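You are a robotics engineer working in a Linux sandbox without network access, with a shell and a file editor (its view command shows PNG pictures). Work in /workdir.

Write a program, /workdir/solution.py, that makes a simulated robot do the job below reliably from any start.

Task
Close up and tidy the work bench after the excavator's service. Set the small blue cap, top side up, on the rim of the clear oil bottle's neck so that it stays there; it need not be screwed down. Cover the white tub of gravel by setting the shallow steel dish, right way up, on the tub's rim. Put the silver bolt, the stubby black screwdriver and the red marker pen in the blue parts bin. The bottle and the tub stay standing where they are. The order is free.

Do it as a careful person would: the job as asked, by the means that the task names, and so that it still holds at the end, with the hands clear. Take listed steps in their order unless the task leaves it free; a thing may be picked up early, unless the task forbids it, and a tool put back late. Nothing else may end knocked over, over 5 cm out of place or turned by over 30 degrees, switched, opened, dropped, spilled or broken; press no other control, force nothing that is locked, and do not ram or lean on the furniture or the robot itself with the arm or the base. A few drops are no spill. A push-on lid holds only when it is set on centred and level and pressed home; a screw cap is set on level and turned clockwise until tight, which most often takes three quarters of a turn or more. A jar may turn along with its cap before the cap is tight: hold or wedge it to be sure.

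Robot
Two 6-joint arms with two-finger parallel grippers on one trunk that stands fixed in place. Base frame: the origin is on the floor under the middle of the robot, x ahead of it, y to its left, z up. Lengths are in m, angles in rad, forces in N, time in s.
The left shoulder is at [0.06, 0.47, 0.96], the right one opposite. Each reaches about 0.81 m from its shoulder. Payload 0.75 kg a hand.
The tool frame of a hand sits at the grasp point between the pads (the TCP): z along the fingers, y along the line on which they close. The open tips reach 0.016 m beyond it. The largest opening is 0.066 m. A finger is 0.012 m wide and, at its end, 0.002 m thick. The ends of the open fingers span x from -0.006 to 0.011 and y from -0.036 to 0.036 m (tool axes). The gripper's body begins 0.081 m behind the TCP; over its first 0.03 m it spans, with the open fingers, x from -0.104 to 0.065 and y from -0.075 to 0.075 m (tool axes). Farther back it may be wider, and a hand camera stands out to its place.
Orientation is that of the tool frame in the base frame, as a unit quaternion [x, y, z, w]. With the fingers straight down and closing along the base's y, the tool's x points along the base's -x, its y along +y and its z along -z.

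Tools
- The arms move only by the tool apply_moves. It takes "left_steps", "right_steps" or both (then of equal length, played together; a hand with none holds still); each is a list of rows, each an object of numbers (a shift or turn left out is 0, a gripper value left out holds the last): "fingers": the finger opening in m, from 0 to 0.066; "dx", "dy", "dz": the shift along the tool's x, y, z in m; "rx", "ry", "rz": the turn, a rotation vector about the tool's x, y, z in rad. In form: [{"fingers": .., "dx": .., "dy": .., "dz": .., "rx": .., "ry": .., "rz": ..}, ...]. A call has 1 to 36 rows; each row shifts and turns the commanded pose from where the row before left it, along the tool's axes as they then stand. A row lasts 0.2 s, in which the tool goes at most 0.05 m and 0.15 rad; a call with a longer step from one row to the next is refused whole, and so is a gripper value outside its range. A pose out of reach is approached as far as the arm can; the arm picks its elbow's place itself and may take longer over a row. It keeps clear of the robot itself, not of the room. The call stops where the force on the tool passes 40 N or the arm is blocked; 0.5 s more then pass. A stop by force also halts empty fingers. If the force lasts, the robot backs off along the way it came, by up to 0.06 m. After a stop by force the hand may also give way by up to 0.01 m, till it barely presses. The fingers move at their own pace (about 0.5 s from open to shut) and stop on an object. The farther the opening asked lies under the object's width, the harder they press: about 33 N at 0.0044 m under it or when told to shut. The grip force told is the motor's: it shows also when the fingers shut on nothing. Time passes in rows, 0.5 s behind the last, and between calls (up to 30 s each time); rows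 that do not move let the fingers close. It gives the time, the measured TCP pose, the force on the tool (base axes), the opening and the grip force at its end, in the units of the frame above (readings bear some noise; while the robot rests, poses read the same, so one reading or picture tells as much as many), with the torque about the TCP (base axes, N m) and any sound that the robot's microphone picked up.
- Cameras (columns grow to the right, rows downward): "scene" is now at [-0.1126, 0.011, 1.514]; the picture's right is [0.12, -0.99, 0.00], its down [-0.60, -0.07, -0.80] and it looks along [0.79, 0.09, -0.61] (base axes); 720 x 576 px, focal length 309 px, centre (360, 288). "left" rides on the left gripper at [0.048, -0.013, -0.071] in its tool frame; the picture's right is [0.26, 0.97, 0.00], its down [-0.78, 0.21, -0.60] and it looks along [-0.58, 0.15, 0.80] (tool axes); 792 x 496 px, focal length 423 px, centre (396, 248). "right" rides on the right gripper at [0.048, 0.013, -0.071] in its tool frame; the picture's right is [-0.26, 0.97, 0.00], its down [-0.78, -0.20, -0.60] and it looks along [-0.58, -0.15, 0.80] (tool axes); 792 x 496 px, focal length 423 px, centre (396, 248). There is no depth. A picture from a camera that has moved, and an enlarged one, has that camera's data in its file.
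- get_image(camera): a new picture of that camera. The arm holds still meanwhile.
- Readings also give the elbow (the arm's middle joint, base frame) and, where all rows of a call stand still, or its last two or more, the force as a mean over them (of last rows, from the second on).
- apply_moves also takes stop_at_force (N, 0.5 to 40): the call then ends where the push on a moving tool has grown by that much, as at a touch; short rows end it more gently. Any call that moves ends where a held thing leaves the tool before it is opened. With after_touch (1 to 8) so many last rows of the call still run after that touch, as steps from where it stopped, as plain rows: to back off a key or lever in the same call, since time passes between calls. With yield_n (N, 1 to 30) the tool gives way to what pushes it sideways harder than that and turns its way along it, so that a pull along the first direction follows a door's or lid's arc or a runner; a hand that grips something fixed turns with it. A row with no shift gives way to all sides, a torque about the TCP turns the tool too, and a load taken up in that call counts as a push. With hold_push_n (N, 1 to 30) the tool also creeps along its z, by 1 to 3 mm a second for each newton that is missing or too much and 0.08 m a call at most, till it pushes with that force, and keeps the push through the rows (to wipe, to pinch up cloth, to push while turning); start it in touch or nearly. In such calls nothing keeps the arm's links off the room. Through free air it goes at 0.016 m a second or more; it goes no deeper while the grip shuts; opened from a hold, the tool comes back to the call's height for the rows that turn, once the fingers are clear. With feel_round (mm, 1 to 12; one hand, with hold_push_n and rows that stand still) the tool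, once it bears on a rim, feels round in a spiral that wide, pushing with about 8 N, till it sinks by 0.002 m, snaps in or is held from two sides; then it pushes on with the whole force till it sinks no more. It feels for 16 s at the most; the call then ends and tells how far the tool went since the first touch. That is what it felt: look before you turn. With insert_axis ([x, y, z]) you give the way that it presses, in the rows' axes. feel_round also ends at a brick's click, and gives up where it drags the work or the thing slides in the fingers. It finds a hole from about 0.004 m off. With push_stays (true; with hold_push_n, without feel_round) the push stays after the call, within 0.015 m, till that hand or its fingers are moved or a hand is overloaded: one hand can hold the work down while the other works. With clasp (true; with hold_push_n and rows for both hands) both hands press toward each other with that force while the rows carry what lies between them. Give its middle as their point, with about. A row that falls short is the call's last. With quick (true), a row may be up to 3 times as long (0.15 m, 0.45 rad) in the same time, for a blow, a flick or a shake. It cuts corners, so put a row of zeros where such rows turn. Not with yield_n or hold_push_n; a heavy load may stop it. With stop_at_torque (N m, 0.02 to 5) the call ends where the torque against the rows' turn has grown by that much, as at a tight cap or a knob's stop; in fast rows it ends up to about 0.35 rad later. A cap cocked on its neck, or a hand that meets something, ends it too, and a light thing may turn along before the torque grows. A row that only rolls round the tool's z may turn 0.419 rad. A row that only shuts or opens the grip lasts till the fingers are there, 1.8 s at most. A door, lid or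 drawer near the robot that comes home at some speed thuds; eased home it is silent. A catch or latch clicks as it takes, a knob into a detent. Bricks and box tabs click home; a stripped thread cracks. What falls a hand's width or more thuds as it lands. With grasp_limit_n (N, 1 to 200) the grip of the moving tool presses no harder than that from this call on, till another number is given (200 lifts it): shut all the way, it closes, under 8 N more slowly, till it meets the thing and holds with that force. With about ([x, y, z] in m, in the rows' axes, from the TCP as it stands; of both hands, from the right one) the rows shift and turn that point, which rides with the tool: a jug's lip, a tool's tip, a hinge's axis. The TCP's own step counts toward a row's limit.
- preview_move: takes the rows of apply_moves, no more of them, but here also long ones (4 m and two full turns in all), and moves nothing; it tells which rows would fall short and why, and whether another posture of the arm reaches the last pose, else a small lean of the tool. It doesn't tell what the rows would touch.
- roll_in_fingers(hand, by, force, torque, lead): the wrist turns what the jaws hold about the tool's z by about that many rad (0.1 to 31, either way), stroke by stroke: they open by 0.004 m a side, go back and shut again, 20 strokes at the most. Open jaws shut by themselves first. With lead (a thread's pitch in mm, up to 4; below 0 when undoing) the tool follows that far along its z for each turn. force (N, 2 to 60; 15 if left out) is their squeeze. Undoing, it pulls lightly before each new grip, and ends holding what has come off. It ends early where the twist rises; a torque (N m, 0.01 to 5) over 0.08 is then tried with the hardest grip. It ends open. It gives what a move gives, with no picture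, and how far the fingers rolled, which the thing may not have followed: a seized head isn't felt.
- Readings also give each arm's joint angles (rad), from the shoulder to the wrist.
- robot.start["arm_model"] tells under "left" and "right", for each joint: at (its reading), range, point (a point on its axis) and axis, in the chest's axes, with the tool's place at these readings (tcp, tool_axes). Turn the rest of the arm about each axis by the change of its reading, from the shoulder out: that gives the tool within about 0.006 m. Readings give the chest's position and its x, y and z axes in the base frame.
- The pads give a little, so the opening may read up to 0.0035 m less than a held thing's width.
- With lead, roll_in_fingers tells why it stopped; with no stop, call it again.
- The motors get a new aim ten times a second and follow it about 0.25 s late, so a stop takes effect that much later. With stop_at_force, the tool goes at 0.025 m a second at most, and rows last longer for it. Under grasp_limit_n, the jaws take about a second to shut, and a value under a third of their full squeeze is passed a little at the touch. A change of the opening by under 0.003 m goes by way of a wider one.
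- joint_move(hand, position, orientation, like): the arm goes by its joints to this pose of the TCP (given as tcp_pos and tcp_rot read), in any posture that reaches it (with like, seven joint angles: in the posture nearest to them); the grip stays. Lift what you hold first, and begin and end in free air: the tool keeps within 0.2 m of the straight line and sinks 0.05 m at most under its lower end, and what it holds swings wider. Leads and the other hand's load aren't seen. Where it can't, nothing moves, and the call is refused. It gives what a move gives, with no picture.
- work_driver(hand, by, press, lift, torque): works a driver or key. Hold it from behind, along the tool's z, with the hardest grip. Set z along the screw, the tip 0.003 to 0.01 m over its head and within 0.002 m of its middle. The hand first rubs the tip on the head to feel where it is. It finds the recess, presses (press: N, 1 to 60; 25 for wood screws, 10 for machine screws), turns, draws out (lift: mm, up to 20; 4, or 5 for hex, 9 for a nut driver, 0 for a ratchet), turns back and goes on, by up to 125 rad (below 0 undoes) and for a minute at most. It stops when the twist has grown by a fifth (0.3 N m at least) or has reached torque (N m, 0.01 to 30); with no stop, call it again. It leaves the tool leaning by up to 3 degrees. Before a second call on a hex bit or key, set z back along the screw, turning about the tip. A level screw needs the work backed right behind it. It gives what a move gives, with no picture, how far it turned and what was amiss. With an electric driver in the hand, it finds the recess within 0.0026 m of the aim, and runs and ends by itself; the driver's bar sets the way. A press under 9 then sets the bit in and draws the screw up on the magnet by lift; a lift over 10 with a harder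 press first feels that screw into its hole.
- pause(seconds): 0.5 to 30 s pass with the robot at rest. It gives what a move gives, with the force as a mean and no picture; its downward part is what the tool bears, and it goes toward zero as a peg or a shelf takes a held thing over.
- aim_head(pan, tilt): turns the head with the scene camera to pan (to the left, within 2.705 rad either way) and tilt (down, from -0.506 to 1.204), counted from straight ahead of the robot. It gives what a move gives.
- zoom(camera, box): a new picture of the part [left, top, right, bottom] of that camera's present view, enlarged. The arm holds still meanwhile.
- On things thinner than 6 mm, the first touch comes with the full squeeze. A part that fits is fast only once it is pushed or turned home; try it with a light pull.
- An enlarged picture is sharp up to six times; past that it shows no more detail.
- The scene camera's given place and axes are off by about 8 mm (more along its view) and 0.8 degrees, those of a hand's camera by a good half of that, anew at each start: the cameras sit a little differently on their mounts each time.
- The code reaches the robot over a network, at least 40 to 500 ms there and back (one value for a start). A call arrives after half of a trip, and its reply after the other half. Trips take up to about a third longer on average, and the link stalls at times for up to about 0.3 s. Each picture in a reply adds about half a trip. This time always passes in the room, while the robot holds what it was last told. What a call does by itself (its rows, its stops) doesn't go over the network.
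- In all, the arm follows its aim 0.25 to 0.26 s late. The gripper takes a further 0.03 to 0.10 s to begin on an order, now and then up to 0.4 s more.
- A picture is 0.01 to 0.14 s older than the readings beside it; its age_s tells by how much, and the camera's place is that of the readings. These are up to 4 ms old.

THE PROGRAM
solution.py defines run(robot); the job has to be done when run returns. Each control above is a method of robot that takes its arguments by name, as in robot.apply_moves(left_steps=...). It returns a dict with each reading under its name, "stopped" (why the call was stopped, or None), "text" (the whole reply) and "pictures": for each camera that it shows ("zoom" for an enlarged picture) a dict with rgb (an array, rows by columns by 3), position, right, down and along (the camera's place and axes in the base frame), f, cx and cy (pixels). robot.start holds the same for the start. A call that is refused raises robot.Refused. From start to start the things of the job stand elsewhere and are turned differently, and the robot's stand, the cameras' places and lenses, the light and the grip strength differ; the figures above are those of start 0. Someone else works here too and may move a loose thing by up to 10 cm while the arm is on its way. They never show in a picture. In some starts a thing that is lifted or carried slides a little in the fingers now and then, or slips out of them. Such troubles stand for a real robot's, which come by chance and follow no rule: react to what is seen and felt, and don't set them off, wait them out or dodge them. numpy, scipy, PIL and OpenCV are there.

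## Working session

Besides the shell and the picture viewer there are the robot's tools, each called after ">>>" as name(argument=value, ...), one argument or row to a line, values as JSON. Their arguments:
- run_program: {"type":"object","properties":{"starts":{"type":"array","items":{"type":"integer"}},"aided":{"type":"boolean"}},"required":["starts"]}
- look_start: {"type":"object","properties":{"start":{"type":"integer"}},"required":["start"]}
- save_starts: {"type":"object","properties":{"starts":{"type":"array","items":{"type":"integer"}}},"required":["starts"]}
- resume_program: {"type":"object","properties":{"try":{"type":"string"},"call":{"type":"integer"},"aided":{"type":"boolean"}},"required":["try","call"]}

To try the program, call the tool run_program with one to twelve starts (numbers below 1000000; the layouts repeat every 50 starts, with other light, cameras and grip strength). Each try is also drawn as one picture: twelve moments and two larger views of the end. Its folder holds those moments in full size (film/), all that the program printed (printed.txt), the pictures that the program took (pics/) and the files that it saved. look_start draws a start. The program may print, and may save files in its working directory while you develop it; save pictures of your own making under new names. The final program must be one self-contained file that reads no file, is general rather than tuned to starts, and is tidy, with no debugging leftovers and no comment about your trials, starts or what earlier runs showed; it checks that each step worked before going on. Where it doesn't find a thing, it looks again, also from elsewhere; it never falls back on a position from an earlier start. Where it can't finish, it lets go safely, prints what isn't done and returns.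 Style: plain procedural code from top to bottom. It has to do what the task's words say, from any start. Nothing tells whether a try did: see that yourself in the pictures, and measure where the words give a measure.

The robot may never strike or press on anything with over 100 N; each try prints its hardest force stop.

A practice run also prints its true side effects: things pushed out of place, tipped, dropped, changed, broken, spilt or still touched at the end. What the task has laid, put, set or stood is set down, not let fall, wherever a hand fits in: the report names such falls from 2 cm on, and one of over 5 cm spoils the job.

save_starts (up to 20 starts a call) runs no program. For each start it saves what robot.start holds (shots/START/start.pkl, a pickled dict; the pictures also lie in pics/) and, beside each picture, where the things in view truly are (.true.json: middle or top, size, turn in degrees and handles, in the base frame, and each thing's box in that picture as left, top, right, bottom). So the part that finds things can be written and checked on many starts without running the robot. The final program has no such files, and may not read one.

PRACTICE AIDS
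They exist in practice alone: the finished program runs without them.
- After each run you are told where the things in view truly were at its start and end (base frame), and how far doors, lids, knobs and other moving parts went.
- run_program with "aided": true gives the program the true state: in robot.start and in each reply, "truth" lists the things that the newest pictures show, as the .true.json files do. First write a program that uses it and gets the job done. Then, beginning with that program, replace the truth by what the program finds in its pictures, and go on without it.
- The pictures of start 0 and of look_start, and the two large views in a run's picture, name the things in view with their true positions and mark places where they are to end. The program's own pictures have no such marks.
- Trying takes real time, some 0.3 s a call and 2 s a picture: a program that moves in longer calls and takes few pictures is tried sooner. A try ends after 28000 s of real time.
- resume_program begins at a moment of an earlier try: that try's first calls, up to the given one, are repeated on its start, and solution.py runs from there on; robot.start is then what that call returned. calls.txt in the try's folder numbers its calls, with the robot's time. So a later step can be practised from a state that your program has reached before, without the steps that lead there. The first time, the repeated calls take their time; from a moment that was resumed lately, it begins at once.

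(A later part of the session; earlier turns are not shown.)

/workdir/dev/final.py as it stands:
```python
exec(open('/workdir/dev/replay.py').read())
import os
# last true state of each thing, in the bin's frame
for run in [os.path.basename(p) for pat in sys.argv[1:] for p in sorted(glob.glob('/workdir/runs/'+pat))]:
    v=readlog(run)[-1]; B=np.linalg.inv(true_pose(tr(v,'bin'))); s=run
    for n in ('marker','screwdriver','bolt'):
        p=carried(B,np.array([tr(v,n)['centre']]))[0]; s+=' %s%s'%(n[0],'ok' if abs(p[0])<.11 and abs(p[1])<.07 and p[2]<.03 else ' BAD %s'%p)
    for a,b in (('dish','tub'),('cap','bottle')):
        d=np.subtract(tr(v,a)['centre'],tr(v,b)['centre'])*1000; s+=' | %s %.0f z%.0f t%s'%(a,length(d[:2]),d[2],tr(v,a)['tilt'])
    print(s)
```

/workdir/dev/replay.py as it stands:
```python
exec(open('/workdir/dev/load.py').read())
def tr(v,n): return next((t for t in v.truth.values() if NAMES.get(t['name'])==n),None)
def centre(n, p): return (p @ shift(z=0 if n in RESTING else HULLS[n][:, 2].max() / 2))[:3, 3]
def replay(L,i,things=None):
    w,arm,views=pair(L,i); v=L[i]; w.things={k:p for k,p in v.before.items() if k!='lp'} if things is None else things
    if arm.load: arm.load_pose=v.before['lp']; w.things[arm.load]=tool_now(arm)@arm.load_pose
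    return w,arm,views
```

>>> run_program(
  starts=[278,326,338,300,302,305,308,311,316,319,323,329],
  aided=true,
)

```text
start 278: the program ran to its end; ended at 426 s after 235 calls; force stops 0; side effects: none; picture: runs/046_start278/film.png
truly, at the start (base frame, m): lid middle [0.59, -0.4, 0.908], turned -90.0 degrees; bottle of hydraulic oil middle [0.522, -0.261, 0.994], turned 150.0 degrees; steel parts dish middle [0.65, 0.067, 0.921], turned -70.0 degrees; tub of model gravel middle [0.576, -0.13, 0.943], turned 81.0 degrees; marker pen middle [0.587, 0.486, 0.909], turned -81.0 degrees; parts bin middle [0.626, 0.273, 0.962], turned 84.0 degrees; stubby screwdriver middle [0.51, 0.101, 0.916], turned -109.0 degrees; bolt middle [0.462, -0.051, 0.909], turned 7.0 degrees
truly, at the end (base frame, m): lid middle [0.522, -0.261, 1.086], turned -136.0 degrees; bottle of hydraulic oil middle [0.522, -0.261, 0.994], turned 150.0 degrees; steel parts dish middle [0.578, -0.13, 0.996], turned -86.0 degrees; tub of model gravel middle [0.576, -0.13, 0.943], turned 81.0 degrees; parts bin middle [0.626, 0.273, 0.962], turned 84.0 degrees; stubby screwdriver middle [0.669, 0.276, 0.92], turned -104.0 degrees
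truly, parts that move: kitchen scale tare button slides from 0 (shut) to 2 (open) mm: -0 at the start, -0 to -0 on the way, -0 at the end; left bench drawer slides from 0 (shut) to 340 (open) mm: 0 at the start, 0 to 0 on the way, 0 at the end; right bench drawer slides from 0 (shut) to 340 (open) mm: 0 at the start, 0 to 0 on the way, 0 at the end; charger start key slides from 0 (shut) to 2 (open) mm: -0 at the start, -0 to -0 on the way, -0 at the end; oil flow dial turns from -120 (shut) to 120 (open) degrees: 0 at the start, 0 to 0 on the way, 0 at the end; transmitter power switch slides from -12 (shut) to 0 (open) mm: -0 at the start, -0 to -0 on the way, -0 at the end; right stick turns from 0 (shut) to 25 (open) degrees: 0 at the start, 0 to 0 on the way, 0 at the end; right stick sideways turns from 0 (shut) to 25 (open) degrees: -0 at the start, -0 to -0 on the way, -0 at the end
[235 t=424 c=85] end: real 799 views 105

start 326: the program ran to its end; ended at 427 s after 234 calls; force stops 0; side effects: none; picture: runs/046_start326/film.png
truly, at the start (base frame, m): lid middle [0.44, -0.6, 0.908], turned -90.0 degrees; bottle of hydraulic oil middle [0.393, -0.452, 0.994], turned 112.0 degrees; steel parts dish middle [0.508, -0.15, 0.921], turned 92.0 degrees; tub of model gravel middle [0.33, -0.3, 0.943], turned -26.0 degrees; marker pen middle [0.41, 0.33, 0.909], turned 149.0 degrees; parts bin middle [0.361, 0.12, 0.962], turned 40.0 degrees; stubby screwdriver middle [0.308, -0.067, 0.916], turned 3.0 degrees; bolt middle [0.312, -0.159, 0.909], turned -35.0 degrees; kitchen scale tare button middle [0.534, 0.255, 0.919], slid to -0.0 (shut 0.0, open 0.002); kitchen scale middle [0.62, 0.31, 0.909], turned -90.0 degrees
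truly, at the end (base frame, m): lid middle [0.393, -0.452, 1.086], turned -32.0 degrees; bottle of hydraulic oil middle [0.393, -0.452, 0.994], turned 112.0 degrees; steel parts dish middle [0.333, -0.302, 0.996], turned -120.0 degrees; tub of model gravel middle [0.33, -0.3, 0.943], turned -26.0 degrees; marker pen middle [0.352, 0.129, 0.913], turned -114.0 degrees; parts bin middle [0.361, 0.12, 0.962], turned 40.0 degrees; stubby screwdriver middle [0.382, 0.081, 0.92], turned -139.0 degrees; bolt middle [0.311, 0.162, 0.91], turned 34.0 degrees; right bench drawer middle [0.418, -0.47, 0.789], slid to 0.0 (shut 0.0, open 0.34); kitchen scale tare button middle [0.534, 0.255, 0.919], slid to -0.0 (shut 0.0, open 0.002); kitchen scale middle [0.62, 0.31, 0.909], turned -90.0 degrees
truly, parts that move: kitchen scale tare button slides from 0 (shut) to 2 (open) mm: -0 at the start, -0 to -0 on the way, -0 at the end; right bench drawer slides from 0 (shut) to 340 (open) mm: 0 at the start, 0 to 0 on the way, 0 at the end; charger start key slides from 0 (shut) to 2 (open) mm: -0 at the start, -0 to -0 on the way, -0 at the end; left bench drawer slides from 0 (shut) to 340 (open) mm: 0 at the start, 0 to 0 on the way, 0 at the end; right stick sideways turns from 0 (shut) to 25 (open) degrees: -0 at the start, -0 to -0 on the way, -0 at the end; left stick turns from 0 (shut) to 25 (open) degrees: 0 at the start, 0 to 0 on the way, 0 at the end; left stick sideways turns from 0 (shut) to 25 (open) degrees: -0 at the start, -0 to -0 on the way, -0 at the end; oil flow dial turns from -120 (shut) to 120 (open) degrees: 0 at the start, 0 to 0 on the way, 0 at the end
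[76 t=144 c=28] Setback: the marker has to be gripped in another way.
[234 t=425 c=79] end: real 776 views 100

start 338: the program ran to its end; ended at 512 s after 263 calls; force stops 0; side effects: none; picture: runs/046_start338/film.png
truly, at the start (base frame, m): lid middle [0.59, -0.35, 0.908], turned -90.0 degrees; bottle of hydraulic oil middle [0.676, -0.28, 0.994], turned -9.0 degrees; steel parts dish middle [0.67, 0.11, 0.921], turned -90.0 degrees; tub of model gravel middle [0.497, -0.117, 0.943], turned -102.0 degrees; marker pen middle [0.539, 0.505, 0.909], turned -5.0 degrees; parts bin middle [0.674, 0.333, 0.962], turned 112.0 degrees; stubby screwdriver middle [0.45, 0.284, 0.916], turned -64.0 degrees; bolt middle [0.52, 0.082, 0.909], turned 21.0 degrees
truly, at the end (base frame, m): lid middle [0.676, -0.28, 1.086], turned -149.0 degrees; bottle of hydraulic oil middle [0.676, -0.28, 0.994], turned -9.0 degrees; steel parts dish middle [0.501, -0.117, 0.996], turned -112.0 degrees; tub of model gravel middle [0.497, -0.117, 0.943], turned -102.0 degrees; parts bin middle [0.674, 0.333, 0.962], turned 111.0 degrees; stubby screwdriver middle [0.743, 0.359, 0.92], turned 110.0 degrees
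truly, parts that move: kitchen scale tare button slides from 0 (shut) to 2 (open) mm: -0 at the start, -0 to -0 on the way, -0 at the end; left bench drawer slides from 0 (shut) to 340 (open) mm: 0 at the start, 0 to 0 on the way, 0 at the end; right bench drawer slides from 0 (shut) to 340 (open) mm: 0 at the start, 0 to 0 on the way, 0 at the end; charger start key slides from 0 (shut) to 2 (open) mm: -0 at the start, -0 to -0 on the way, -0 at the end; right stick sideways turns from 0 (shut) to 25 (open) degrees: -0 at the start, -0 to -0 on the way, -0 at the end; left stick sideways turns from 0 (shut) to 25 (open) degrees: -0 at the start, -0 to -0 on the way, -0 at the end; transmitter power switch slides from -12 (shut) to 0 (open) mm: -0 at the start, -0 to -0 on the way, -0 at the end; oil flow dial turns from -120 (shut) to 120 (open) degrees: 0 at the start, 0 to 0 on the way, 0 at the end
[263 t=510 c=102] end: real 974 views 117

start 300: the program ran to its end; ended at 334 s after 203 calls; force stops 0; side effects: none; picture: runs/046_start300/film.png
truly, at the start (base frame, m): lid middle [0.54, -0.4, 0.908], turned -90.0 degrees; bottle of hydraulic oil middle [0.448, -0.296, 0.994], turned 173.0 degrees; steel parts dish middle [0.652, 0.054, 0.921], turned -89.0 degrees; tub of model gravel middle [0.409, -0.094, 0.943], turned -33.0 degrees; marker pen middle [0.444, 0.399, 0.909], turned 176.0 degrees; parts bin middle [0.457, 0.252, 0.962], turned 91.0 degrees; stubby screwdriver middle [0.472, 0.115, 0.916], turned -47.0 degrees; bolt middle [0.413, 0.034, 0.909], turned 6.0 degrees; kitchen scale tare button middle [0.634, 0.455, 0.919], slid to -0.0 (shut 0.0, open 0.002)
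truly, at the end (base frame, m): lid middle [0.448, -0.296, 1.086], turned -147.0 degrees; bottle of hydraulic oil middle [0.448, -0.296, 0.994], turned 173.0 degrees; steel parts dish middle [0.412, -0.095, 0.996], turned -110.0 degrees; tub of model gravel middle [0.409, -0.094, 0.943], turned -33.0 degrees; marker pen middle [0.457, 0.253, 0.913], turned -109.0 degrees; parts bin middle [0.457, 0.252, 0.962], turned 91.0 degrees; stubby screwdriver middle [0.502, 0.238, 0.92], turned -90.0 degrees; kitchen scale tare button middle [0.634, 0.455, 0.919], slid to -0.0 (shut 0.0, open 0.002)
truly, parts that move: kitchen scale tare button slides from 0 (shut) to 2 (open) mm: -0 at the start, -0 to -0 on the way, -0 at the end; left bench drawer slides from 0 (shut) to 340 (open) mm: 0 at the start, 0 to 0 on the way, 0 at the end; charger start key slides from 0 (shut) to 2 (open) mm: -0 at the start, -0 to -0 on the way, -0 at the end; right bench drawer slides from 0 (shut) to 340 (open) mm: 0 at the start, 0 to 0 on the way, 0 at the end; oil flow dial turns from -120 (shut) to 120 (open) degrees: 0 at the start, 0 to 0 on the way, 0 at the end; transmitter power switch slides from -12 (shut) to 0 (open) mm: -0 at the start, -0 to -0 on the way, -0 at the end; right stick turns from 0 (shut) to 25 (open) degrees: 0 at the start, 0 to 0 on the way, 0 at the end; right stick sideways turns from 0 (shut) to 25 (open) degrees: -0 at the start, -0 to -0 on the way, -0 at the end
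[203 t=333 c=60] end: real 643 views 92

start 302: the program ran to its end; ended at 523 s after 295 calls; force stops 0; side effects: none; picture: runs/046_start302/film.png
truly, at the start (base frame, m): lid middle [0.54, -0.5, 0.908], turned -90.0 degrees; bottle of hydraulic oil middle [0.405, -0.352, 0.994], turned -82.0 degrees; steel parts dish middle [0.62, -0.04, 0.921], turned -90.0 degrees; tub of model gravel middle [0.515, -0.214, 0.943], turned 100.0 degrees; marker pen middle [0.381, 0.328, 0.909], turned -110.0 degrees; parts bin middle [0.67, 0.18, 0.962], turned -5.0 degrees; stubby screwdriver middle [0.423, 0.043, 0.916], turned 178.0 degrees; bolt middle [0.401, -0.139, 0.909], turned 128.0 degrees; kitchen scale tare button middle [0.634, 0.355, 0.919], slid to -0.0 (shut 0.0, open 0.002); right bench drawer middle [0.518, -0.37, 0.789], slid to 0.0 (shut 0.0, open 0.34)
truly, at the end (base frame, m): lid middle [0.405, -0.352, 1.086], turned 134.0 degrees; bottle of hydraulic oil middle [0.405, -0.352, 0.994], turned -81.0 degrees; steel parts dish middle [0.522, -0.209, 0.996], turned -134.0 degrees; tub of model gravel middle [0.518, -0.208, 0.943], turned 108.0 degrees; marker pen middle [0.643, 0.201, 0.912], turned 176.0 degrees; parts bin middle [0.642, 0.196, 0.962], turned -3.0 degrees; bolt middle [0.677, 0.217, 0.912], turned 175.0 degrees; right bench drawer middle [0.518, -0.37, 0.789], slid to 0.0 (shut 0.0, open 0.34)
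truly, parts that move: kitchen scale tare button slides from 0 (shut) to 2 (open) mm: -0 at the start, -0 to -0 on the way, -0 at the end; right bench drawer slides from 0 (shut) to 340 (open) mm: 0 at the start, 0 to 0 on the way, 0 at the end; left bench drawer slides from 0 (shut) to 340 (open) mm: 0 at the start, 0 to 0 on the way, 0 at the end; charger start key slides from 0 (shut) to 2 (open) mm: -0 at the start, -0 to -0 on the way, -0 at the end; oil flow dial turns from -120 (shut) to 120 (open) degrees: 0 at the start, 0 to 0 on the way, 0 at the end; right stick sideways turns from 0 (shut) to 25 (open) degrees: -0 at the start, -0 to -0 on the way, -0 at the end; left stick sideways turns from 0 (shut) to 25 (open) degrees: -0 at the start, -0 to -0 on the way, -0 at the end; transmitter power switch slides from -12 (shut) to 0 (open) mm: -0 at the start, -0 to -0 on the way, -0 at the end
[73 t=160 c=61] Setback: the marker is not in the fingers.
[223 t=426 c=112] Setback: the dish did not stay where it was put.
[295 t=522 c=124] end: real 1044 views 126

start 305: the program ran to its end; ended at 452 s after 246 calls; force stops 0; side effects: none; picture: runs/046_start305/film.png
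truly, at the start (base frame, m): lid middle [0.54, -0.45, 0.908], turned -90.0 degrees; bottle of hydraulic oil middle [0.42, -0.379, 0.994], turned 154.0 degrees; steel parts dish middle [0.62, 0.01, 0.921], turned -90.0 degrees; tub of model gravel middle [0.58, -0.171, 0.943], turned -50.0 degrees; marker pen middle [0.416, 0.358, 0.909], turned -174.0 degrees; parts bin middle [0.576, 0.228, 0.962], turned -87.0 degrees; stubby screwdriver middle [0.474, 0.091, 0.916], turned -165.0 degrees; bolt middle [0.467, -0.014, 0.909], turned -100.0 degrees; kitchen scale tare button middle [0.634, 0.405, 0.919], slid to -0.0 (shut 0.0, open 0.002)
truly, at the end (base frame, m): lid middle [0.42, -0.379, 1.086], turned -65.0 degrees; bottle of hydraulic oil middle [0.42, -0.379, 0.994], turned 154.0 degrees; steel parts dish middle [0.581, -0.173, 0.996], turned -134.0 degrees; tub of model gravel middle [0.58, -0.171, 0.943], turned -50.0 degrees; marker pen middle [0.556, 0.269, 0.914], turned -172.0 degrees; parts bin middle [0.576, 0.228, 0.962], turned -87.0 degrees; stubby screwdriver middle [0.592, 0.211, 0.92], turned 91.0 degrees; bolt middle [0.532, 0.196, 0.913], turned -84.0 degrees
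truly, parts that move: kitchen scale tare button slides from 0 (shut) to 2 (open) mm: -0 at the start, -0 to -0 on the way, -0 at the end; left bench drawer slides from 0 (shut) to 340 (open) mm: 0 at the start, 0 to 0 on the way, 0 at the end; charger start key slides from 0 (shut) to 2 (open) mm: -0 at the start, -0 to -0 on the way, -0 at the end; right bench drawer slides from 0 (shut) to 340 (open) mm: 0 at the start, 0 to 0 on the way, 0 at the end; left stick sideways turns from 0 (shut) to 25 (open) degrees: -0 at the start, -0 to -0 on the way, -0 at the end; right stick sideways turns from 0 (shut) to 25 (open) degrees: -0 at the start, -0 to -0 on the way, -0 at the end; oil flow dial turns from -120 (shut) to 120 (open) degrees: 0 at the start, 0 to 0 on the way, 0 at the end; transmitter power switch slides from -12 (shut) to 0 (open) mm: -0 at the start, -0 to -0 on the way, -0 at the end
[49 t=104 c=20] Setback: the marker is not where it was expected.
[246 t=450 c=71] end: real 808 views 104

start 308: the program ran to its end; ended at 390 s after 199 calls; force stops 0; side effects: none; picture: runs/046_start308/film.png
truly, at the start (base frame, m): lid middle [0.49, -0.25, 0.908], turned -90.0 degrees; bottle of hydraulic oil middle [0.461, -0.097, 0.994], turned 78.0 degrees; steel parts dish middle [0.592, 0.199, 0.921], turned -176.0 degrees; tub of model gravel middle [0.544, 0.036, 0.943], turned 82.0 degrees; marker pen middle [0.354, 0.449, 0.909], turned -77.0 degrees; parts bin middle [0.562, 0.404, 0.962], turned 72.0 degrees; stubby screwdriver middle [0.324, 0.227, 0.916], turned 98.0 degrees; bolt middle [0.434, 0.17, 0.909], turned -115.0 degrees
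truly, at the end (base frame, m): lid middle [0.461, -0.097, 1.086], turned -131.0 degrees; bottle of hydraulic oil middle [0.461, -0.097, 0.994], turned 78.0 degrees; steel parts dish middle [0.546, 0.035, 0.996], turned 148.0 degrees; tub of model gravel middle [0.544, 0.036, 0.943], turned 82.0 degrees; marker pen middle [0.577, 0.398, 0.913], turned -107.0 degrees; parts bin middle [0.562, 0.404, 0.962], turned 72.0 degrees; left bench drawer middle [0.468, 0.465, 0.789], slid to 0.0 (shut 0.0, open 0.34)
truly, parts that move: left bench drawer slides from 0 (shut) to 340 (open) mm: 0 at the start, 0 to 0 on the way, 0 at the end; kitchen scale tare button slides from 0 (shut) to 2 (open) mm: -0 at the start, -0 to -0 on the way, -0 at the end; charger start key slides from 0 (shut) to 2 (open) mm: -0 at the start, -0 to -0 on the way, -0 at the end; oil flow dial turns from -120 (shut) to 120 (open) degrees: 0 at the start, 0 to 0 on the way, 0 at the end; transmitter power switch slides from -12 (shut) to 0 (open) mm: -0 at the start, -0 to -0 on the way, -0 at the end; right stick turns from 0 (shut) to 25 (open) degrees: 0 at the start, 0 to 0 on the way, 0 at the end; right stick sideways turns from 0 (shut) to 25 (open) degrees: -0 at the start, -0 to -0 on the way, -0 at the end; right track lever turns from 0 (shut) to 25 (open) degrees: 0 at the start, 0 to 0 on the way, 0 at the end
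[199 t=387 c=59] end: real 682 views 91

start 311: the program ran to its end; ended at 423 s after 227 calls; force stops 0; side effects: none; picture: runs/046_start311/film.png
truly, at the start (base frame, m): lid middle [0.54, -0.45, 0.908], turned -90.0 degrees; bottle of hydraulic oil middle [0.451, -0.294, 0.994], turned 51.0 degrees; steel parts dish middle [0.62, 0.01, 0.921], turned -90.0 degrees; tub of model gravel middle [0.598, -0.226, 0.943], turned 165.0 degrees; marker pen middle [0.409, 0.33, 0.909], turned 92.0 degrees; parts bin middle [0.57, 0.219, 0.962], turned -73.0 degrees; stubby screwdriver middle [0.41, 0.06, 0.916], turned -178.0 degrees; bolt middle [0.423, -0.062, 0.909], turned -66.0 degrees; kitchen scale tare button middle [0.634, 0.405, 0.919], slid to -0.0 (shut 0.0, open 0.002)
truly, at the end (base frame, m): lid middle [0.451, -0.294, 1.086], turned 54.0 degrees; bottle of hydraulic oil middle [0.451, -0.294, 0.994], turned 51.0 degrees; steel parts dish middle [0.599, -0.226, 0.996], turned -58.0 degrees; tub of model gravel middle [0.598, -0.226, 0.943], turned 165.0 degrees; marker pen middle [0.566, 0.208, 0.914], turned -109.0 degrees; parts bin middle [0.57, 0.219, 0.962], turned -73.0 degrees; stubby screwdriver middle [0.609, 0.222, 0.92], turned 104.0 degrees; bolt middle [0.529, 0.238, 0.911], turned 102.0 degrees
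truly, parts that move: kitchen scale tare button slides from 0 (shut) to 2 (open) mm: -0 at the start, -0 to -0 on the way, -0 at the end; left bench drawer slides from 0 (shut) to 340 (open) mm: 0 at the start, 0 to 0 on the way, 0 at the end; charger start key slides from 0 (shut) to 2 (open) mm: -0 at the start, -0 to -0 on the way, -0 at the end; right bench drawer slides from 0 (shut) to 340 (open) mm: 0 at the start, 0 to 0 on the way, 0 at the end; left stick sideways turns from 0 (shut) to 25 (open) degrees: -0 at the start, -0 to -0 on the way, -0 at the end; right stick sideways turns from 0 (shut) to 25 (open) degrees: -0 at the start, -0 to -0 on the way, -0 at the end; oil flow dial turns from -120 (shut) to 120 (open) degrees: 0 at the start, 0 to 0 on the way, 0 at the end; left stick turns from 0 (shut) to 25 (open) degrees: 0 at the start, 0 to 0 on the way, 0 at the end
[227 t=421 c=61] end: real 744 views 100

start 316: the program ran to its end; ended at 463 s after 282 calls; force stops 0; side effects: none; picture: runs/046_start316/film.png
truly, at the start (base frame, m): lid middle [0.54, -0.35, 0.908], turned -90.0 degrees; bottle of hydraulic oil middle [0.405, -0.115, 0.994], turned 167.0 degrees; steel parts dish middle [0.624, 0.118, 0.921], turned -170.0 degrees; tub of model gravel middle [0.599, -0.163, 0.943], turned -54.0 degrees; marker pen middle [0.517, 0.497, 0.909], turned 30.0 degrees; parts bin middle [0.555, 0.298, 0.962], turned -91.0 degrees; stubby screwdriver middle [0.371, 0.17, 0.916], turned 98.0 degrees; bolt middle [0.46, 0.086, 0.909], turned -7.0 degrees; kitchen scale tare button middle [0.634, 0.505, 0.919], slid to -0.0 (shut 0.0, open 0.002); left bench drawer middle [0.518, 0.365, 0.789], slid to 0.0 (shut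 0.0, open 0.34)
truly, at the end (base frame, m): lid middle [0.405, -0.115, 1.086], turned -104.0 degrees; bottle of hydraulic oil middle [0.405, -0.115, 0.994], turned 167.0 degrees; steel parts dish middle [0.601, -0.161, 0.996], turned 158.0 degrees; tub of model gravel middle [0.599, -0.163, 0.943], turned -54.0 degrees; marker pen middle [0.555, 0.298, 0.913], turned -109.0 degrees; parts bin middle [0.555, 0.298, 0.962], turned -91.0 degrees; stubby screwdriver middle [0.508, 0.303, 0.92], turned -79.0 degrees; bolt middle [0.592, 0.27, 0.913], turned -82.0 degrees; left bench drawer middle [0.518, 0.365, 0.789], slid to 0.0 (shut 0.0, open 0.34)
truly, parts that move: kitchen scale tare button slides from 0 (shut) to 2 (open) mm: -0 at the start, -0 to -0 on the way, -0 at the end; left bench drawer slides from 0 (shut) to 340 (open) mm: 0 at the start, 0 to 0 on the way, 0 at the end; right bench drawer slides from 0 (shut) to 340 (open) mm: 0 at the start, 0 to 0 on the way, 0 at the end; charger start key slides from 0 (shut) to 2 (open) mm: -0 at the start, -0 to -0 on the way, -0 at the end; oil flow dial turns from -120 (shut) to 120 (open) degrees: 0 at the start, 0 to 0 on the way, 0 at the end; right stick turns from 0 (shut) to 25 (open) degrees: 0 at the start, 0 to 0 on the way, 0 at the end; right stick sideways turns from 0 (shut) to 25 (open) degrees: -0 at the start, -0 to -0 on the way, -0 at the end; left stick turns from 0 (shut) to 25 (open) degrees: 0 at the start, 0 to 0 on the way, 0 at the end
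[87 t=154 c=28] Setback: the left arm was stopped: stopped in row 8 (left hand): the held thing left the tool; the commanded pose is now the measured one.
[282 t=462 c=90] end: real 847 views 123

start 319: the program ran to its end; ended at 316 s after 180 calls; force stops 0; side effects: none; picture: runs/046_start319/film.png
truly, at the start (base frame, m): lid middle [0.54, -0.4, 0.908], turned -90.0 degrees; bottle of hydraulic oil middle [0.576, -0.252, 0.994], turned -12.0 degrees; steel parts dish middle [0.646, 0.05, 0.921], turned -92.0 degrees; tub of model gravel middle [0.45, 0.0, 0.943], turned 95.0 degrees; marker pen middle [0.526, 0.554, 0.909], turned 150.0 degrees; parts bin middle [0.534, 0.281, 0.962], turned -78.0 degrees; stubby screwdriver middle [0.394, 0.12, 0.916], turned 165.0 degrees; bolt middle [0.507, 0.15, 0.909], turned 163.0 degrees; kitchen scale tare button middle [0.634, 0.455, 0.919], slid to -0.0 (shut 0.0, open 0.002)
truly, at the end (base frame, m): lid middle [0.576, -0.252, 1.086], turned -124.0 degrees; bottle of hydraulic oil middle [0.576, -0.252, 0.994], turned -12.0 degrees; steel parts dish middle [0.452, 0.003, 0.996], turned -89.0 degrees; tub of model gravel middle [0.45, 0.0, 0.943], turned 95.0 degrees; marker pen middle [0.525, 0.232, 0.913], turned -69.0 degrees; parts bin middle [0.549, 0.239, 0.962], turned -73.0 degrees; stubby screwdriver middle [0.591, 0.243, 0.92], turned 106.0 degrees; bolt middle [0.508, 0.141, 0.909], turned -176.0 degrees
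truly, parts that move: kitchen scale tare button slides from 0 (shut) to 2 (open) mm: -0 at the start, -0 to -0 on the way, -0 at the end; left bench drawer slides from 0 (shut) to 340 (open) mm: 0 at the start, 0 to 0 on the way, 0 at the end; charger start key slides from 0 (shut) to 2 (open) mm: -0 at the start, -0 to -0 on the way, -0 at the end; right bench drawer slides from 0 (shut) to 340 (open) mm: 0 at the start, 0 to 0 on the way, 0 at the end; oil flow dial turns from -120 (shut) to 120 (open) degrees: 0 at the start, 0 to 0 on the way, 0 at the end; right stick turns from 0 (shut) to 25 (open) degrees: 0 at the start, 0 to 0 on the way, 0 at the end; right stick sideways turns from 0 (shut) to 25 (open) degrees: -0 at the start, -0 to -0 on the way, -0 at the end; left stick turns from 0 (shut) to 25 (open) degrees: 0 at the start, 0 to 0 on the way, 0 at the end
[180 t=314 c=48] end: real 642 views 79

start 323: the program ran to its end; ended at 492 s after 247 calls; force stops 0; side effects: none; picture: runs/046_start323/film.png
truly, at the start (base frame, m): lid middle [0.54, -0.35, 0.908], turned -90.0 degrees; bottle of hydraulic oil middle [0.562, -0.236, 0.994], turned 161.0 degrees; steel parts dish middle [0.615, 0.114, 0.921], turned -22.0 degrees; tub of model gravel middle [0.549, -0.078, 0.943], turned 27.0 degrees; marker pen middle [0.499, 0.546, 0.909], turned 173.0 degrees; parts bin middle [0.584, 0.34, 0.962], turned 82.0 degrees; stubby screwdriver middle [0.422, 0.153, 0.916], turned 176.0 degrees; bolt middle [0.4, 0.072, 0.909], turned -79.0 degrees
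truly, at the end (base frame, m): lid middle [0.562, -0.236, 1.086], turned -136.0 degrees; bottle of hydraulic oil middle [0.562, -0.236, 0.994], turned 161.0 degrees; steel parts dish middle [0.554, -0.078, 0.996], turned -95.0 degrees; tub of model gravel middle [0.549, -0.078, 0.943], turned 27.0 degrees; marker pen middle [0.58, 0.339, 0.913], turned 59.0 degrees; parts bin middle [0.584, 0.34, 0.962], turned 82.0 degrees; left bench drawer middle [0.518, 0.365, 0.789], slid to 0.0 (shut 0.0, open 0.34)
truly, parts that move: left bench drawer slides from 0 (shut) to 340 (open) mm: 0 at the start, 0 to 0 on the way, 0 at the end; kitchen scale tare button slides from 0 (shut) to 2 (open) mm: -0 at the start, -0 to -0 on the way, -0 at the end; right bench drawer slides from 0 (shut) to 340 (open) mm: 0 at the start, 0 to 0 on the way, 0 at the end; charger start key slides from 0 (shut) to 2 (open) mm: -0 at the start, -0 to -0 on the way, -0 at the end; oil flow dial turns from -120 (shut) to 120 (open) degrees: 0 at the start, 0 to 0 on the way, 0 at the end; right stick turns from 0 (shut) to 25 (open) degrees: 0 at the start, 0 to 0 on the way, 0 at the end; right stick sideways turns from 0 (shut) to 25 (open) degrees: -0 at the start, -0 to -0 on the way, -0 at the end; left stick sideways turns from 0 (shut) to 25 (open) degrees: -0 at the start, -0 to -0 on the way, -0 at the end
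[247 t=489 c=77] end: real 848 views 110

start 329: the program ran to its end; ended at 388 s after 236 calls; force stops 0; side effects: none; picture: runs/046_start329/film.png
truly, at the start (base frame, m): lid middle [0.54, -0.4, 0.908], turned -90.0 degrees; bottle of hydraulic oil middle [0.447, -0.356, 0.994], turned 113.0 degrees; steel parts dish middle [0.62, 0.06, 0.921], turned -90.0 degrees; tub of model gravel middle [0.594, -0.213, 0.943], turned 115.0 degrees; marker pen middle [0.456, 0.46, 0.909], turned -67.0 degrees; parts bin middle [0.604, 0.263, 0.962], turned -100.0 degrees; stubby screwdriver middle [0.385, 0.152, 0.916], turned 178.0 degrees; bolt middle [0.412, 0.014, 0.909], turned 59.0 degrees; kitchen scale tare button middle [0.634, 0.455, 0.919], slid to -0.0 (shut 0.0, open 0.002)
truly, at the end (base frame, m): lid middle [0.447, -0.356, 1.086], turned -164.0 degrees; bottle of hydraulic oil middle [0.447, -0.356, 0.994], turned 113.0 degrees; steel parts dish middle [0.595, -0.214, 0.996], turned -160.0 degrees; tub of model gravel middle [0.594, -0.213, 0.943], turned 115.0 degrees; marker pen middle [0.579, 0.268, 0.913], turned -125.0 degrees; parts bin middle [0.604, 0.263, 0.962], turned -100.0 degrees; bolt middle [0.561, 0.294, 0.912], turned -98.0 degrees
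truly, parts that move: kitchen scale tare button slides from 0 (shut) to 2 (open) mm: -0 at the start, -0 to -0 on the way, -0 at the end; left bench drawer slides from 0 (shut) to 340 (open) mm: 0 at the start, 0 to 0 on the way, 0 at the end; right bench drawer slides from 0 (shut) to 340 (open) mm: 0 at the start, 0 to 0 on the way, 0 at the end; charger start key slides from 0 (shut) to 2 (open) mm: -0 at the start, -0 to -0 on the way, -0 at the end; oil flow dial turns from -120 (shut) to 120 (open) degrees: 0 at the start, 0 to 0 on the way, 0 at the end; right stick turns from 0 (shut) to 25 (open) degrees: 0 at the start, 0 to 0 on the way, 0 at the end; right stick sideways turns from 0 (shut) to 25 (open) degrees: -0 at the start, -0 to -0 on the way, -0 at the end; left stick sideways turns from 0 (shut) to 25 (open) degrees: -0 at the start, -0 to -0 on the way, -0 at the end
[102 t=181 c=36] Setback: the bolt has to be gripped in another way.
[236 t=387 c=82] end: real 835 views 109
```

```bash
cd /workdir/dev; python final.py '046_*'; grep -v "settle" ../runs/046_start319/notes.txt | head -48 | cut -c1-330
```

```text
046_start278 mok sok bok | dish 2 z53 t0 | cap 0 z92 t0
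046_start300 mok sok bok | dish 3 z53 t0 | cap 0 z92 t0
046_start302 mok sok bok | dish 4 z53 t0 | cap 0 z92 t0
046_start305 mok sok bok | dish 2 z53 t0 | cap 0 z92 t0
046_start308 mok sok bok | dish 2 z53 t0 | cap 0 z92 t0
046_start311 mok sok bok | dish 1 z53 t0 | cap 0 z92 t0
046_start316 mok sok bok | dish 3 z53 t0 | cap 0 z92 t0
046_start319 mok sok b BAD [0.068 0.082 0.009] | dish 4 z53 t0 | cap 0 z92 t0
046_start323 mok sok bok | dish 5 z53 t0 | cap 0 z92 t0
046_start326 mok sok bok | dish 4 z53 t0 | cap 0 z92 t0
046_start329 mok sok bok | dish 1 z53 t0 | cap 0 z92 t0
046_start338 mok sok bok | dish 4 z53 t0 | cap 0 z92 t0
[3 t=3 c=0]     fingers 66.0 -> 66.3
[5 t=5 c=0]     fingers 66.0 -> 66.3
[41 t=70 c=7]  search bin 1.74/6.2 err [12.3 -2.8  0.5] z 962 tilt 0
[41 t=70 c=8]  search tub 2.44/6.2 err [10.7 -4.1 -0.5] z 943 tilt 0
[41 t=70 c=9]  search dish 1.76/7.0 err [11.4 -4.6  0. ] z 921 tilt 0
[41 t=70 c=9]  search bottle 1.47/5.2 err [ 9.6 -5.9  0. ] z 994 tilt 0
[41 t=70 c=10]  search cap 1.52/5.2 err [ 7.9 -6.   0. ] z 908 tilt 0
[41 t=70 c=11]  search marker 0.79/3.0 err [14.7 -2.2  0. ] z 909 tilt 0
[41 t=70 c=12]  search screwdriver 1.20/5.4 err [11.3 -2.8 -3. ] z 916 tilt 0
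[41 t=70 c=13]  search bolt 0.45/3.2 err [11.7 -3.8 -1.7] z 909 tilt 0
[41 t=70 c=15] PLAN marker left bin g0 cost 2.21 worst 1.00 lean 6.00
[42 t=87 c=15]     fingers 29.0 -> 29.1
[45 t=92 c=16]   look 15 tcp [ 550.  548. 1037.] gap 29.1  | marker -0.01/0.4 0.27/1.0 moved 0.8mm 0d err [14.1 -2.6  0. ] z 909 tilt 0 
[49 t=98 c=17]   look 17 tcp [551. 547. 944.] gap 29.1  | marker 0.01/0.7 0.28/1.0 moved 0.0mm 0d err [14.1 -2.6  0. ] z 909 tilt 0 
[52 t=101 c=18]   look 19 tcp [549. 547. 922.] gap 29.1  | marker 0.07/0.7 0.20/0.9 moved 0.6mm 0d err [13.6 -3.   0. ] z 909 tilt 0 
[54 t=104 c=18]     fingers 0.0 -> 15.6
[57 t=107 c=19]   look 21 tcp [550. 544. 943.] gap 15.6  | bin 0.00/0.0 0.34/1.0 moved 0.4mm 1d err [12.4 -2.4  0.5] z 962 tilt 0 | marker 0.04/0.4 0.18/0.8 moved 5.8mm 16d err [13.7 -3.1  0.5] z 928 tilt 16 
[61 t=118 c=20]   look 23 tcp [ 510.  301. 1070.] gap 15.7  | bin 0.07/0.3 0.37/0.8 moved 44.5mm 5d err [12.3 -2.4  0.5] z 962 tilt 0 | marker 0.07/0.4 0.20/0.6 moved 8.0mm 6d err [14.  -3.   1.3] z 1048 tilt 22 
[64 t=126 c=21]   look 25 tcp [531. 244. 947.] gap 15.7  | bin 0.02/0.0 0.20/0.8 moved 0.8mm 0d err [11.8 -3.   0.5] z 962 tilt 0 | marker 0.10/0.4 0.14/0.9 moved 0.7mm 1d err [12.1 -3.2  1.4] z 926 tilt 11 
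[66 t=130 c=21]     fingers 29.0 -> 29.6
[70 t=134 c=22]   look 27 tcp [ 532.  237. 1003.] gap 29.6  | marker 0.25/0.7 0.39/1.0 moved 0.7mm 0d err [12.9 -3.3  1. ] z 913 tilt 0 
[70 t=134 c=24] PLAN screwdriver left bin g0 cost 1.60 worst 0.70 lean 25.00
[71 t=139 c=24]     fingers 45.0 -> 45.5
[74 t=146 c=25]   look 29 tcp [ 414.  110. 1029.] gap 45.5  | screwdriver 0.08/0.2 0.24/1.0 moved 0.1mm 1d err [11.4 -2.9 -3. ] z 916 tilt 0 
[77 t=151 c=26]   look 31 tcp [434. 106. 952.] gap 45.5  | screwdriver 0.25/0.4 0.08/0.6 moved 0.0mm 0d err [11.4 -2.9 -3. ] z 916 tilt 0 
[80 t=154 c=27]   look 33 tcp [433. 109. 927.] gap 45.5  | screwdriver 0.18/0.8 0.03/0.2 moved 0.9mm 0d err [12.1 -3.4 -3. ] z 916 tilt 0 
[82 t=158 c=27]     fingers 0.0 -> 33.5
[85 t=160 c=28]   look 35 tcp [435. 107. 945.] gap 33.5  | bin 0.00/0.1 0.21/0.5 moved 0.0mm 0d err [11.8 -3.   0.5] z 962 tilt 0 | screwdriver 0.02/0.5 0.08/0.2 moved 0.9mm 1d err [11.5 -3.5 -3.4] z 940 tilt 0 
[88 t=168 c=29]   look 37 tcp [ 567.  209. 1056.] gap 33.1  | bin 0.06/0.1 0.31/0.8 moved 0.0mm 0d err [11.8 -3.   0.5] z 962 tilt 0 | screwdriver 0.15/0.5 0.05/0.1 moved 2.0mm 4d err [13.5 -4.2 -1.4] z 1051 tilt 18 
[92 t=176 c=30]   look 39 tcp [611. 209. 936.] gap 33.4  | bin 0.02/0.0 0.22/0.7 moved 0.0mm 0d err [11.8 -3.   0.5] z 962 tilt 0 | screwdriver -0.01/0.5 0.05/0.1 moved 0.6mm 1d err [11.2 -4.3 -3.1] z 930 tilt 6 
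[94 t=180 c=30]     fingers 45.0 -> 45.6
[98 t=184 c=31]   look 41 tcp [584. 208. 987.] gap 45.6  | screwdriver 0.17/0.4 0.23/0.8 moved 2.1mm 2d err [11.5 -3.5 -2. ] z 920 tilt 0 
[98 t=184 c=32] PLAN dish left tub g0 cost 4.69 worst 1.00 lean 47.00
[99 t=188 c=32]     fingers 26.0 -> 26.3
[102 t=194 c=33]   look 43 tcp [ 561.   11. 1035.] gap 26.3  | dish 0.00/0.0 0.02/0.3 moved 0.0mm 0d err [11.4 -4.6  0. ] z 921 tilt 0 
[105 t=200 c=34]   look 45 tcp [578.  35. 962.] gap 26.3  | dish 0.15/0.4 0.02/0.4 moved 0.0mm 0d err [11.4 -4.6  0. ] z 921 tilt 0 | ALSO bottle 6mm err [ 7.5 -0.3  0. ] z 994 tilt 0 
[108 t=202 c=35]   look 47 tcp [587.  37. 940.] gap 26.3  | dish 0.07/0.4 0.04/0.4 moved 0.4mm 0d err [11.2 -5.   0. ] z 921 tilt 0 
[110 t=206 c=35]     fingers 0.0 -> 4.2
[113 t=208 c=35]   look 49 tcp [586.  38. 949.] gap 4.2  | tub -0.01/0.1 0.40/1.0 moved 0.0mm 0d err [10.7 -4.1 -0.5] z 943 tilt 0 | dish 0.09/0.3 0.05/0.4 moved 2.0mm 2d err [11.  -5.1 -1.4] z 935 tilt 1 
[116 t=213 c=36]   look 51 tcp [ 476.  -11. 1043.] gap 4.2  | tub 0.15/0.3 0.16/0.7 moved 0.0mm 0d err [10.7 -4.1 -0.5] z 943 tilt 0 | dish 0.09/0.3 0.00/0.3 moved 2.7mm 3d err [11.5 -4.5 -0.9] z 1037 tilt 8 
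[119 t=218 c=37]   look 53 tcp [ 387.  -14. 1028.] gap 4.3  | tub 0.02/0.1 0.02/0.3 moved 0.0mm 0d err [10.7 -4.1 -0.5] z 943 tilt 0 | dish 0.10/0.3 0.02/0.3 moved 1.9mm 1d err [10.1 -4.1  1.4] z 1014 tilt 2 
[122 t=222 c=37]     fingers 26.0 -> 26.2
[126 t=226 c=38]   look 55 tcp [ 382.  -16. 1071.] gap 26.2  | dish 0.12/0.4 0.04/0.4 moved 2.6mm 0d err [10.2 -4.9  0. ] z 996 tilt 0 
[126 t=226 c=39] PLAN cap right bottle g0 cost 0.31 worst 0.35 lean 32.00
[128 t=234 c=39]     fingers 50.0 -> 50.2
[131 t=241 c=41]   look 57 tcp [ 542. -413. 1028.] gap 50.2  | cap 0.43/1.0 0.38/1.0 moved 1.6mm 0d err [ 7.8 -5.9  0. ] z 908 tilt 0 | ALSO bottle 6mm err [ 9.8 -5.8  0. ] z 994 tilt 0 
[134 t=246 c=41]   look 59 tcp [ 540. -410.  945.] gap 50.2  | cap 0.42/1.0 0.18/0.6 moved 0.2mm 0d err [ 7.6 -5.7  0. ] z 908 tilt 0 
[137 t=249 c=42]   look 61 tcp [ 541. -410.  921.] gap 50.2  | cap 0.40/1.0 0.04/0.2 moved 0.5mm 0d err [ 7.4 -5.3  0. ] z 908 tilt 0 
```

```bash
cd /workdir/dev; grep -v "settle" ../runs/046_start302/notes.txt | awk -F'[][ ]' '($2>=41 && $2<=80) || ($2>=195 && $2<=250)' | grep -v search| cut -c1-250
```

```text
[41 t=65 c=28] PLAN marker NONE
[41 t=65 c=41] PLAN marker left bench g0 cost 5.96 worst 0.99 lean 6.00
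[41 t=65 c=41] DRAW for marker ('left', array([-32.5,  15.6]))
[42 t=97 c=41]     fingers 25.0 -> 24.6
[45 t=103 c=42]   look 15 tcp [ 544.  383. 1099.] gap 24.6  | bin 0.07/0.4 0.36/1.0 moved 1.7mm 0d err [-5.4 -1.   0.5] z 962 tilt 0 
[49 t=112 c=43]   look 17 tcp [ 628.  297. 1054.] gap 24.6  | bin 0.14/0.4 0.33/0.9 moved 0.0mm 0d err [-5.4 -1.   0.5] z 962 tilt 0 
[52 t=115 c=44]   look 19 tcp [ 626.  297. 1028.] gap 24.6  | bin 0.10/0.3 0.32/0.8 moved 0.9mm 0d err [-4.9 -0.2  0.5] z 962 tilt 0 
[54 t=118 c=44]     fingers 0.0 -> 2.8
[56 t=123 c=44]     fingers 25.0 -> 24.8
[60 t=127 c=45]   look 21 tcp [ 594.  315. 1095.] gap 24.8  | bin 0.16/0.6 0.32/1.0 moved 2.5mm 1d err [-7.8 -0.5  0.5] z 962 tilt 0 
[60 t=127 c=59] PLAN marker left bench g0 cost 6.15 worst 0.99 lean 5.00
[61 t=144 c=59]     fingers 29.0 -> 28.8
[64 t=149 c=59]   look 23 tcp [ 372.  306. 1031.] gap 28.8  | marker 0.21/0.5 0.33/1.0 moved 0.0mm 0d err [-2.2 -1.3  0. ] z 909 tilt 0 
[67 t=152 c=60]   look 25 tcp [373. 307. 948.] gap 28.8  | marker 0.19/0.6 0.13/0.7 moved 0.0mm 0d err [-2.2 -1.3  0. ] z 909 tilt 0 
[70 t=155 c=61]   look 27 tcp [372. 309. 922.] gap 28.8  | marker 0.18/0.6 0.10/0.4 moved 0.5mm 0d err [-2.4 -0.9  0. ] z 909 tilt 0 
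[72 t=158 c=61]     fingers 0.0 -> 16.7
[73 t=160 c=61] Setback: the marker is not in the fingers.
[74 t=161 c=61]     fingers 29.0 -> 29.2
[77 t=169 c=61]     fingers 66.0 -> 66.1
[78 t=170 c=61]     fingers 66.0 -> 66.0
[195 t=394 c=107]   look 79 tcp [ 536.  -25. 1036.] gap 26.2  | dish 0.04/0.2 0.15/0.6 moved 0.0mm 0d err [-5.4  1.   0. ] z 921 tilt 0 
[198 t=399 c=107]   look 81 tcp [535. -27. 962.] gap 26.2  | dish 0.07/0.4 0.05/0.4 moved 0.9mm 0d err [-5.1  0.2  0. ] z 921 tilt 0 
[201 t=401 c=108]   look 83 tcp [543. -30. 938.] gap 26.2  | dish 0.03/0.3 0.05/0.4 moved 0.0mm 0d err [-5.1  0.2  0. ] z 921 tilt 0 
[203 t=404 c=108]     fingers 0.0 -> 4.2
[206 t=406 c=109]   look 85 tcp [545. -31. 949.] gap 4.2  | tub 0.00/0.0 0.28/0.7 moved 2.2mm 0d err [-3.8  1.1 -0.5] z 943 tilt 0 | dish 0.11/0.2 -0.01/0.3 moved 4.4mm 3d err [-8.  -3.9 -1.4] z 931 tilt 2 
[209 t=410 c=109]   look 87 tcp [ 509.  -82. 1046.] gap 4.2  | tub 0.00/0.0 0.41/0.9 moved 0.0mm 0d err [-3.8  1.1 -0.5] z 943 tilt 0 | dish 0.12/0.2 -0.04/0.2 moved 0.7mm 1d err [-11.4  -1.   -0.1] z 1036 tilt 4 
[213 t=416 c=110]   look 89 tcp [ 471. -155. 1034.] gap 4.2  | tub -0.03/0.1 0.19/0.3 moved 0.0mm 0d err [-3.8  1.1 -0.5] z 943 tilt 0 | dish 0.11/0.2 -0.08/0.2 moved 6.3mm 5d err [-14.    1.    0.7] z 1012 tilt 5 
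[216 t=419 c=111]   look 91 tcp [ 470. -157. 1029.] gap 4.1  | tub -0.04/0.1 0.18/0.3 moved 0.0mm 0d err [-3.8  1.1 -0.5] z 943 tilt 0 | dish 0.09/0.2 -0.07/0.1 moved 0.0mm 0d err [-14.6   0.8   0.9] z 1012 tilt 2 
[219 t=423 c=111]     fingers 26.0 -> 25.6
[223 t=426 c=112]   look 93 tcp [ 460. -147. 1064.] gap 25.6  | dish 0.16/0.5 -0.01/0.3 moved 7.3mm 4d err [-10.1   4.1   2.3] z 1000 tilt 6 
[223 t=426 c=112] Setback: the dish did not stay where it was put.
[224 t=428 c=112]     fingers 26.0 -> 25.6
[225 t=430 c=113] PLAN dish right tub g0 cost 0.00 worst 0.00 lean 24.00
[226 t=432 c=113]     fingers 26.0 -> 25.6
[231 t=448 c=114]   look 95 tcp [ 432. -198. 1039.] gap 25.6  | dish 0.13/0.2 -0.03/0.4 moved 1.7mm 0d err [-8.7  3.2  2.4] z 1000 tilt 6 
[234 t=451 c=114]   look 97 tcp [ 441. -202. 1015.] gap 25.6  | dish 0.08/0.1 -0.01/0.4 moved 0.0mm 0d err [-8.7  3.2  2.4] z 1000 tilt 6 
[236 t=453 c=114]     fingers 0.0 -> 2.2
[239 t=455 c=115]   look 99 tcp [ 443. -200. 1032.] gap 2.5  | tub -0.06/0.1 0.23/0.4 moved 6.8mm 0d err [-3.9  1.2 -0.5] z 943 tilt 0 | dish -0.02/0.1 0.06/0.4 moved 8.0mm 4d err [-8.8  3.1  0.5] z 1019 tilt 3 
[242 t=458 c=116]   look 101 tcp [ 443. -193. 1028.] gap 2.5  | tub 0.07/0.1 0.23/0.4 moved 0.0mm 0d err [-3.9  1.2 -0.5] z 943 tilt 0 | dish 0.12/0.1 -0.08/0.4 moved 0.7mm 2d err [-7.3  2.3 -0.2] z 1012 tilt 2 
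[244 t=463 c=116]     fingers 26.0 -> 26.2
[248 t=466 c=117]   look 103 tcp [ 432. -191. 1070.] gap 26.2  | dish 0.19/0.3 0.05/0.6 moved 1.3mm 0d err [-6.6  1.9  0. ] z 996 tilt 0 
[248 t=466 c=118] PLAN cap right bottle g0 cost 0.00 worst 0.00 lean 0.00
[249 t=469 c=118]     fingers 50.0 -> 50.4
```

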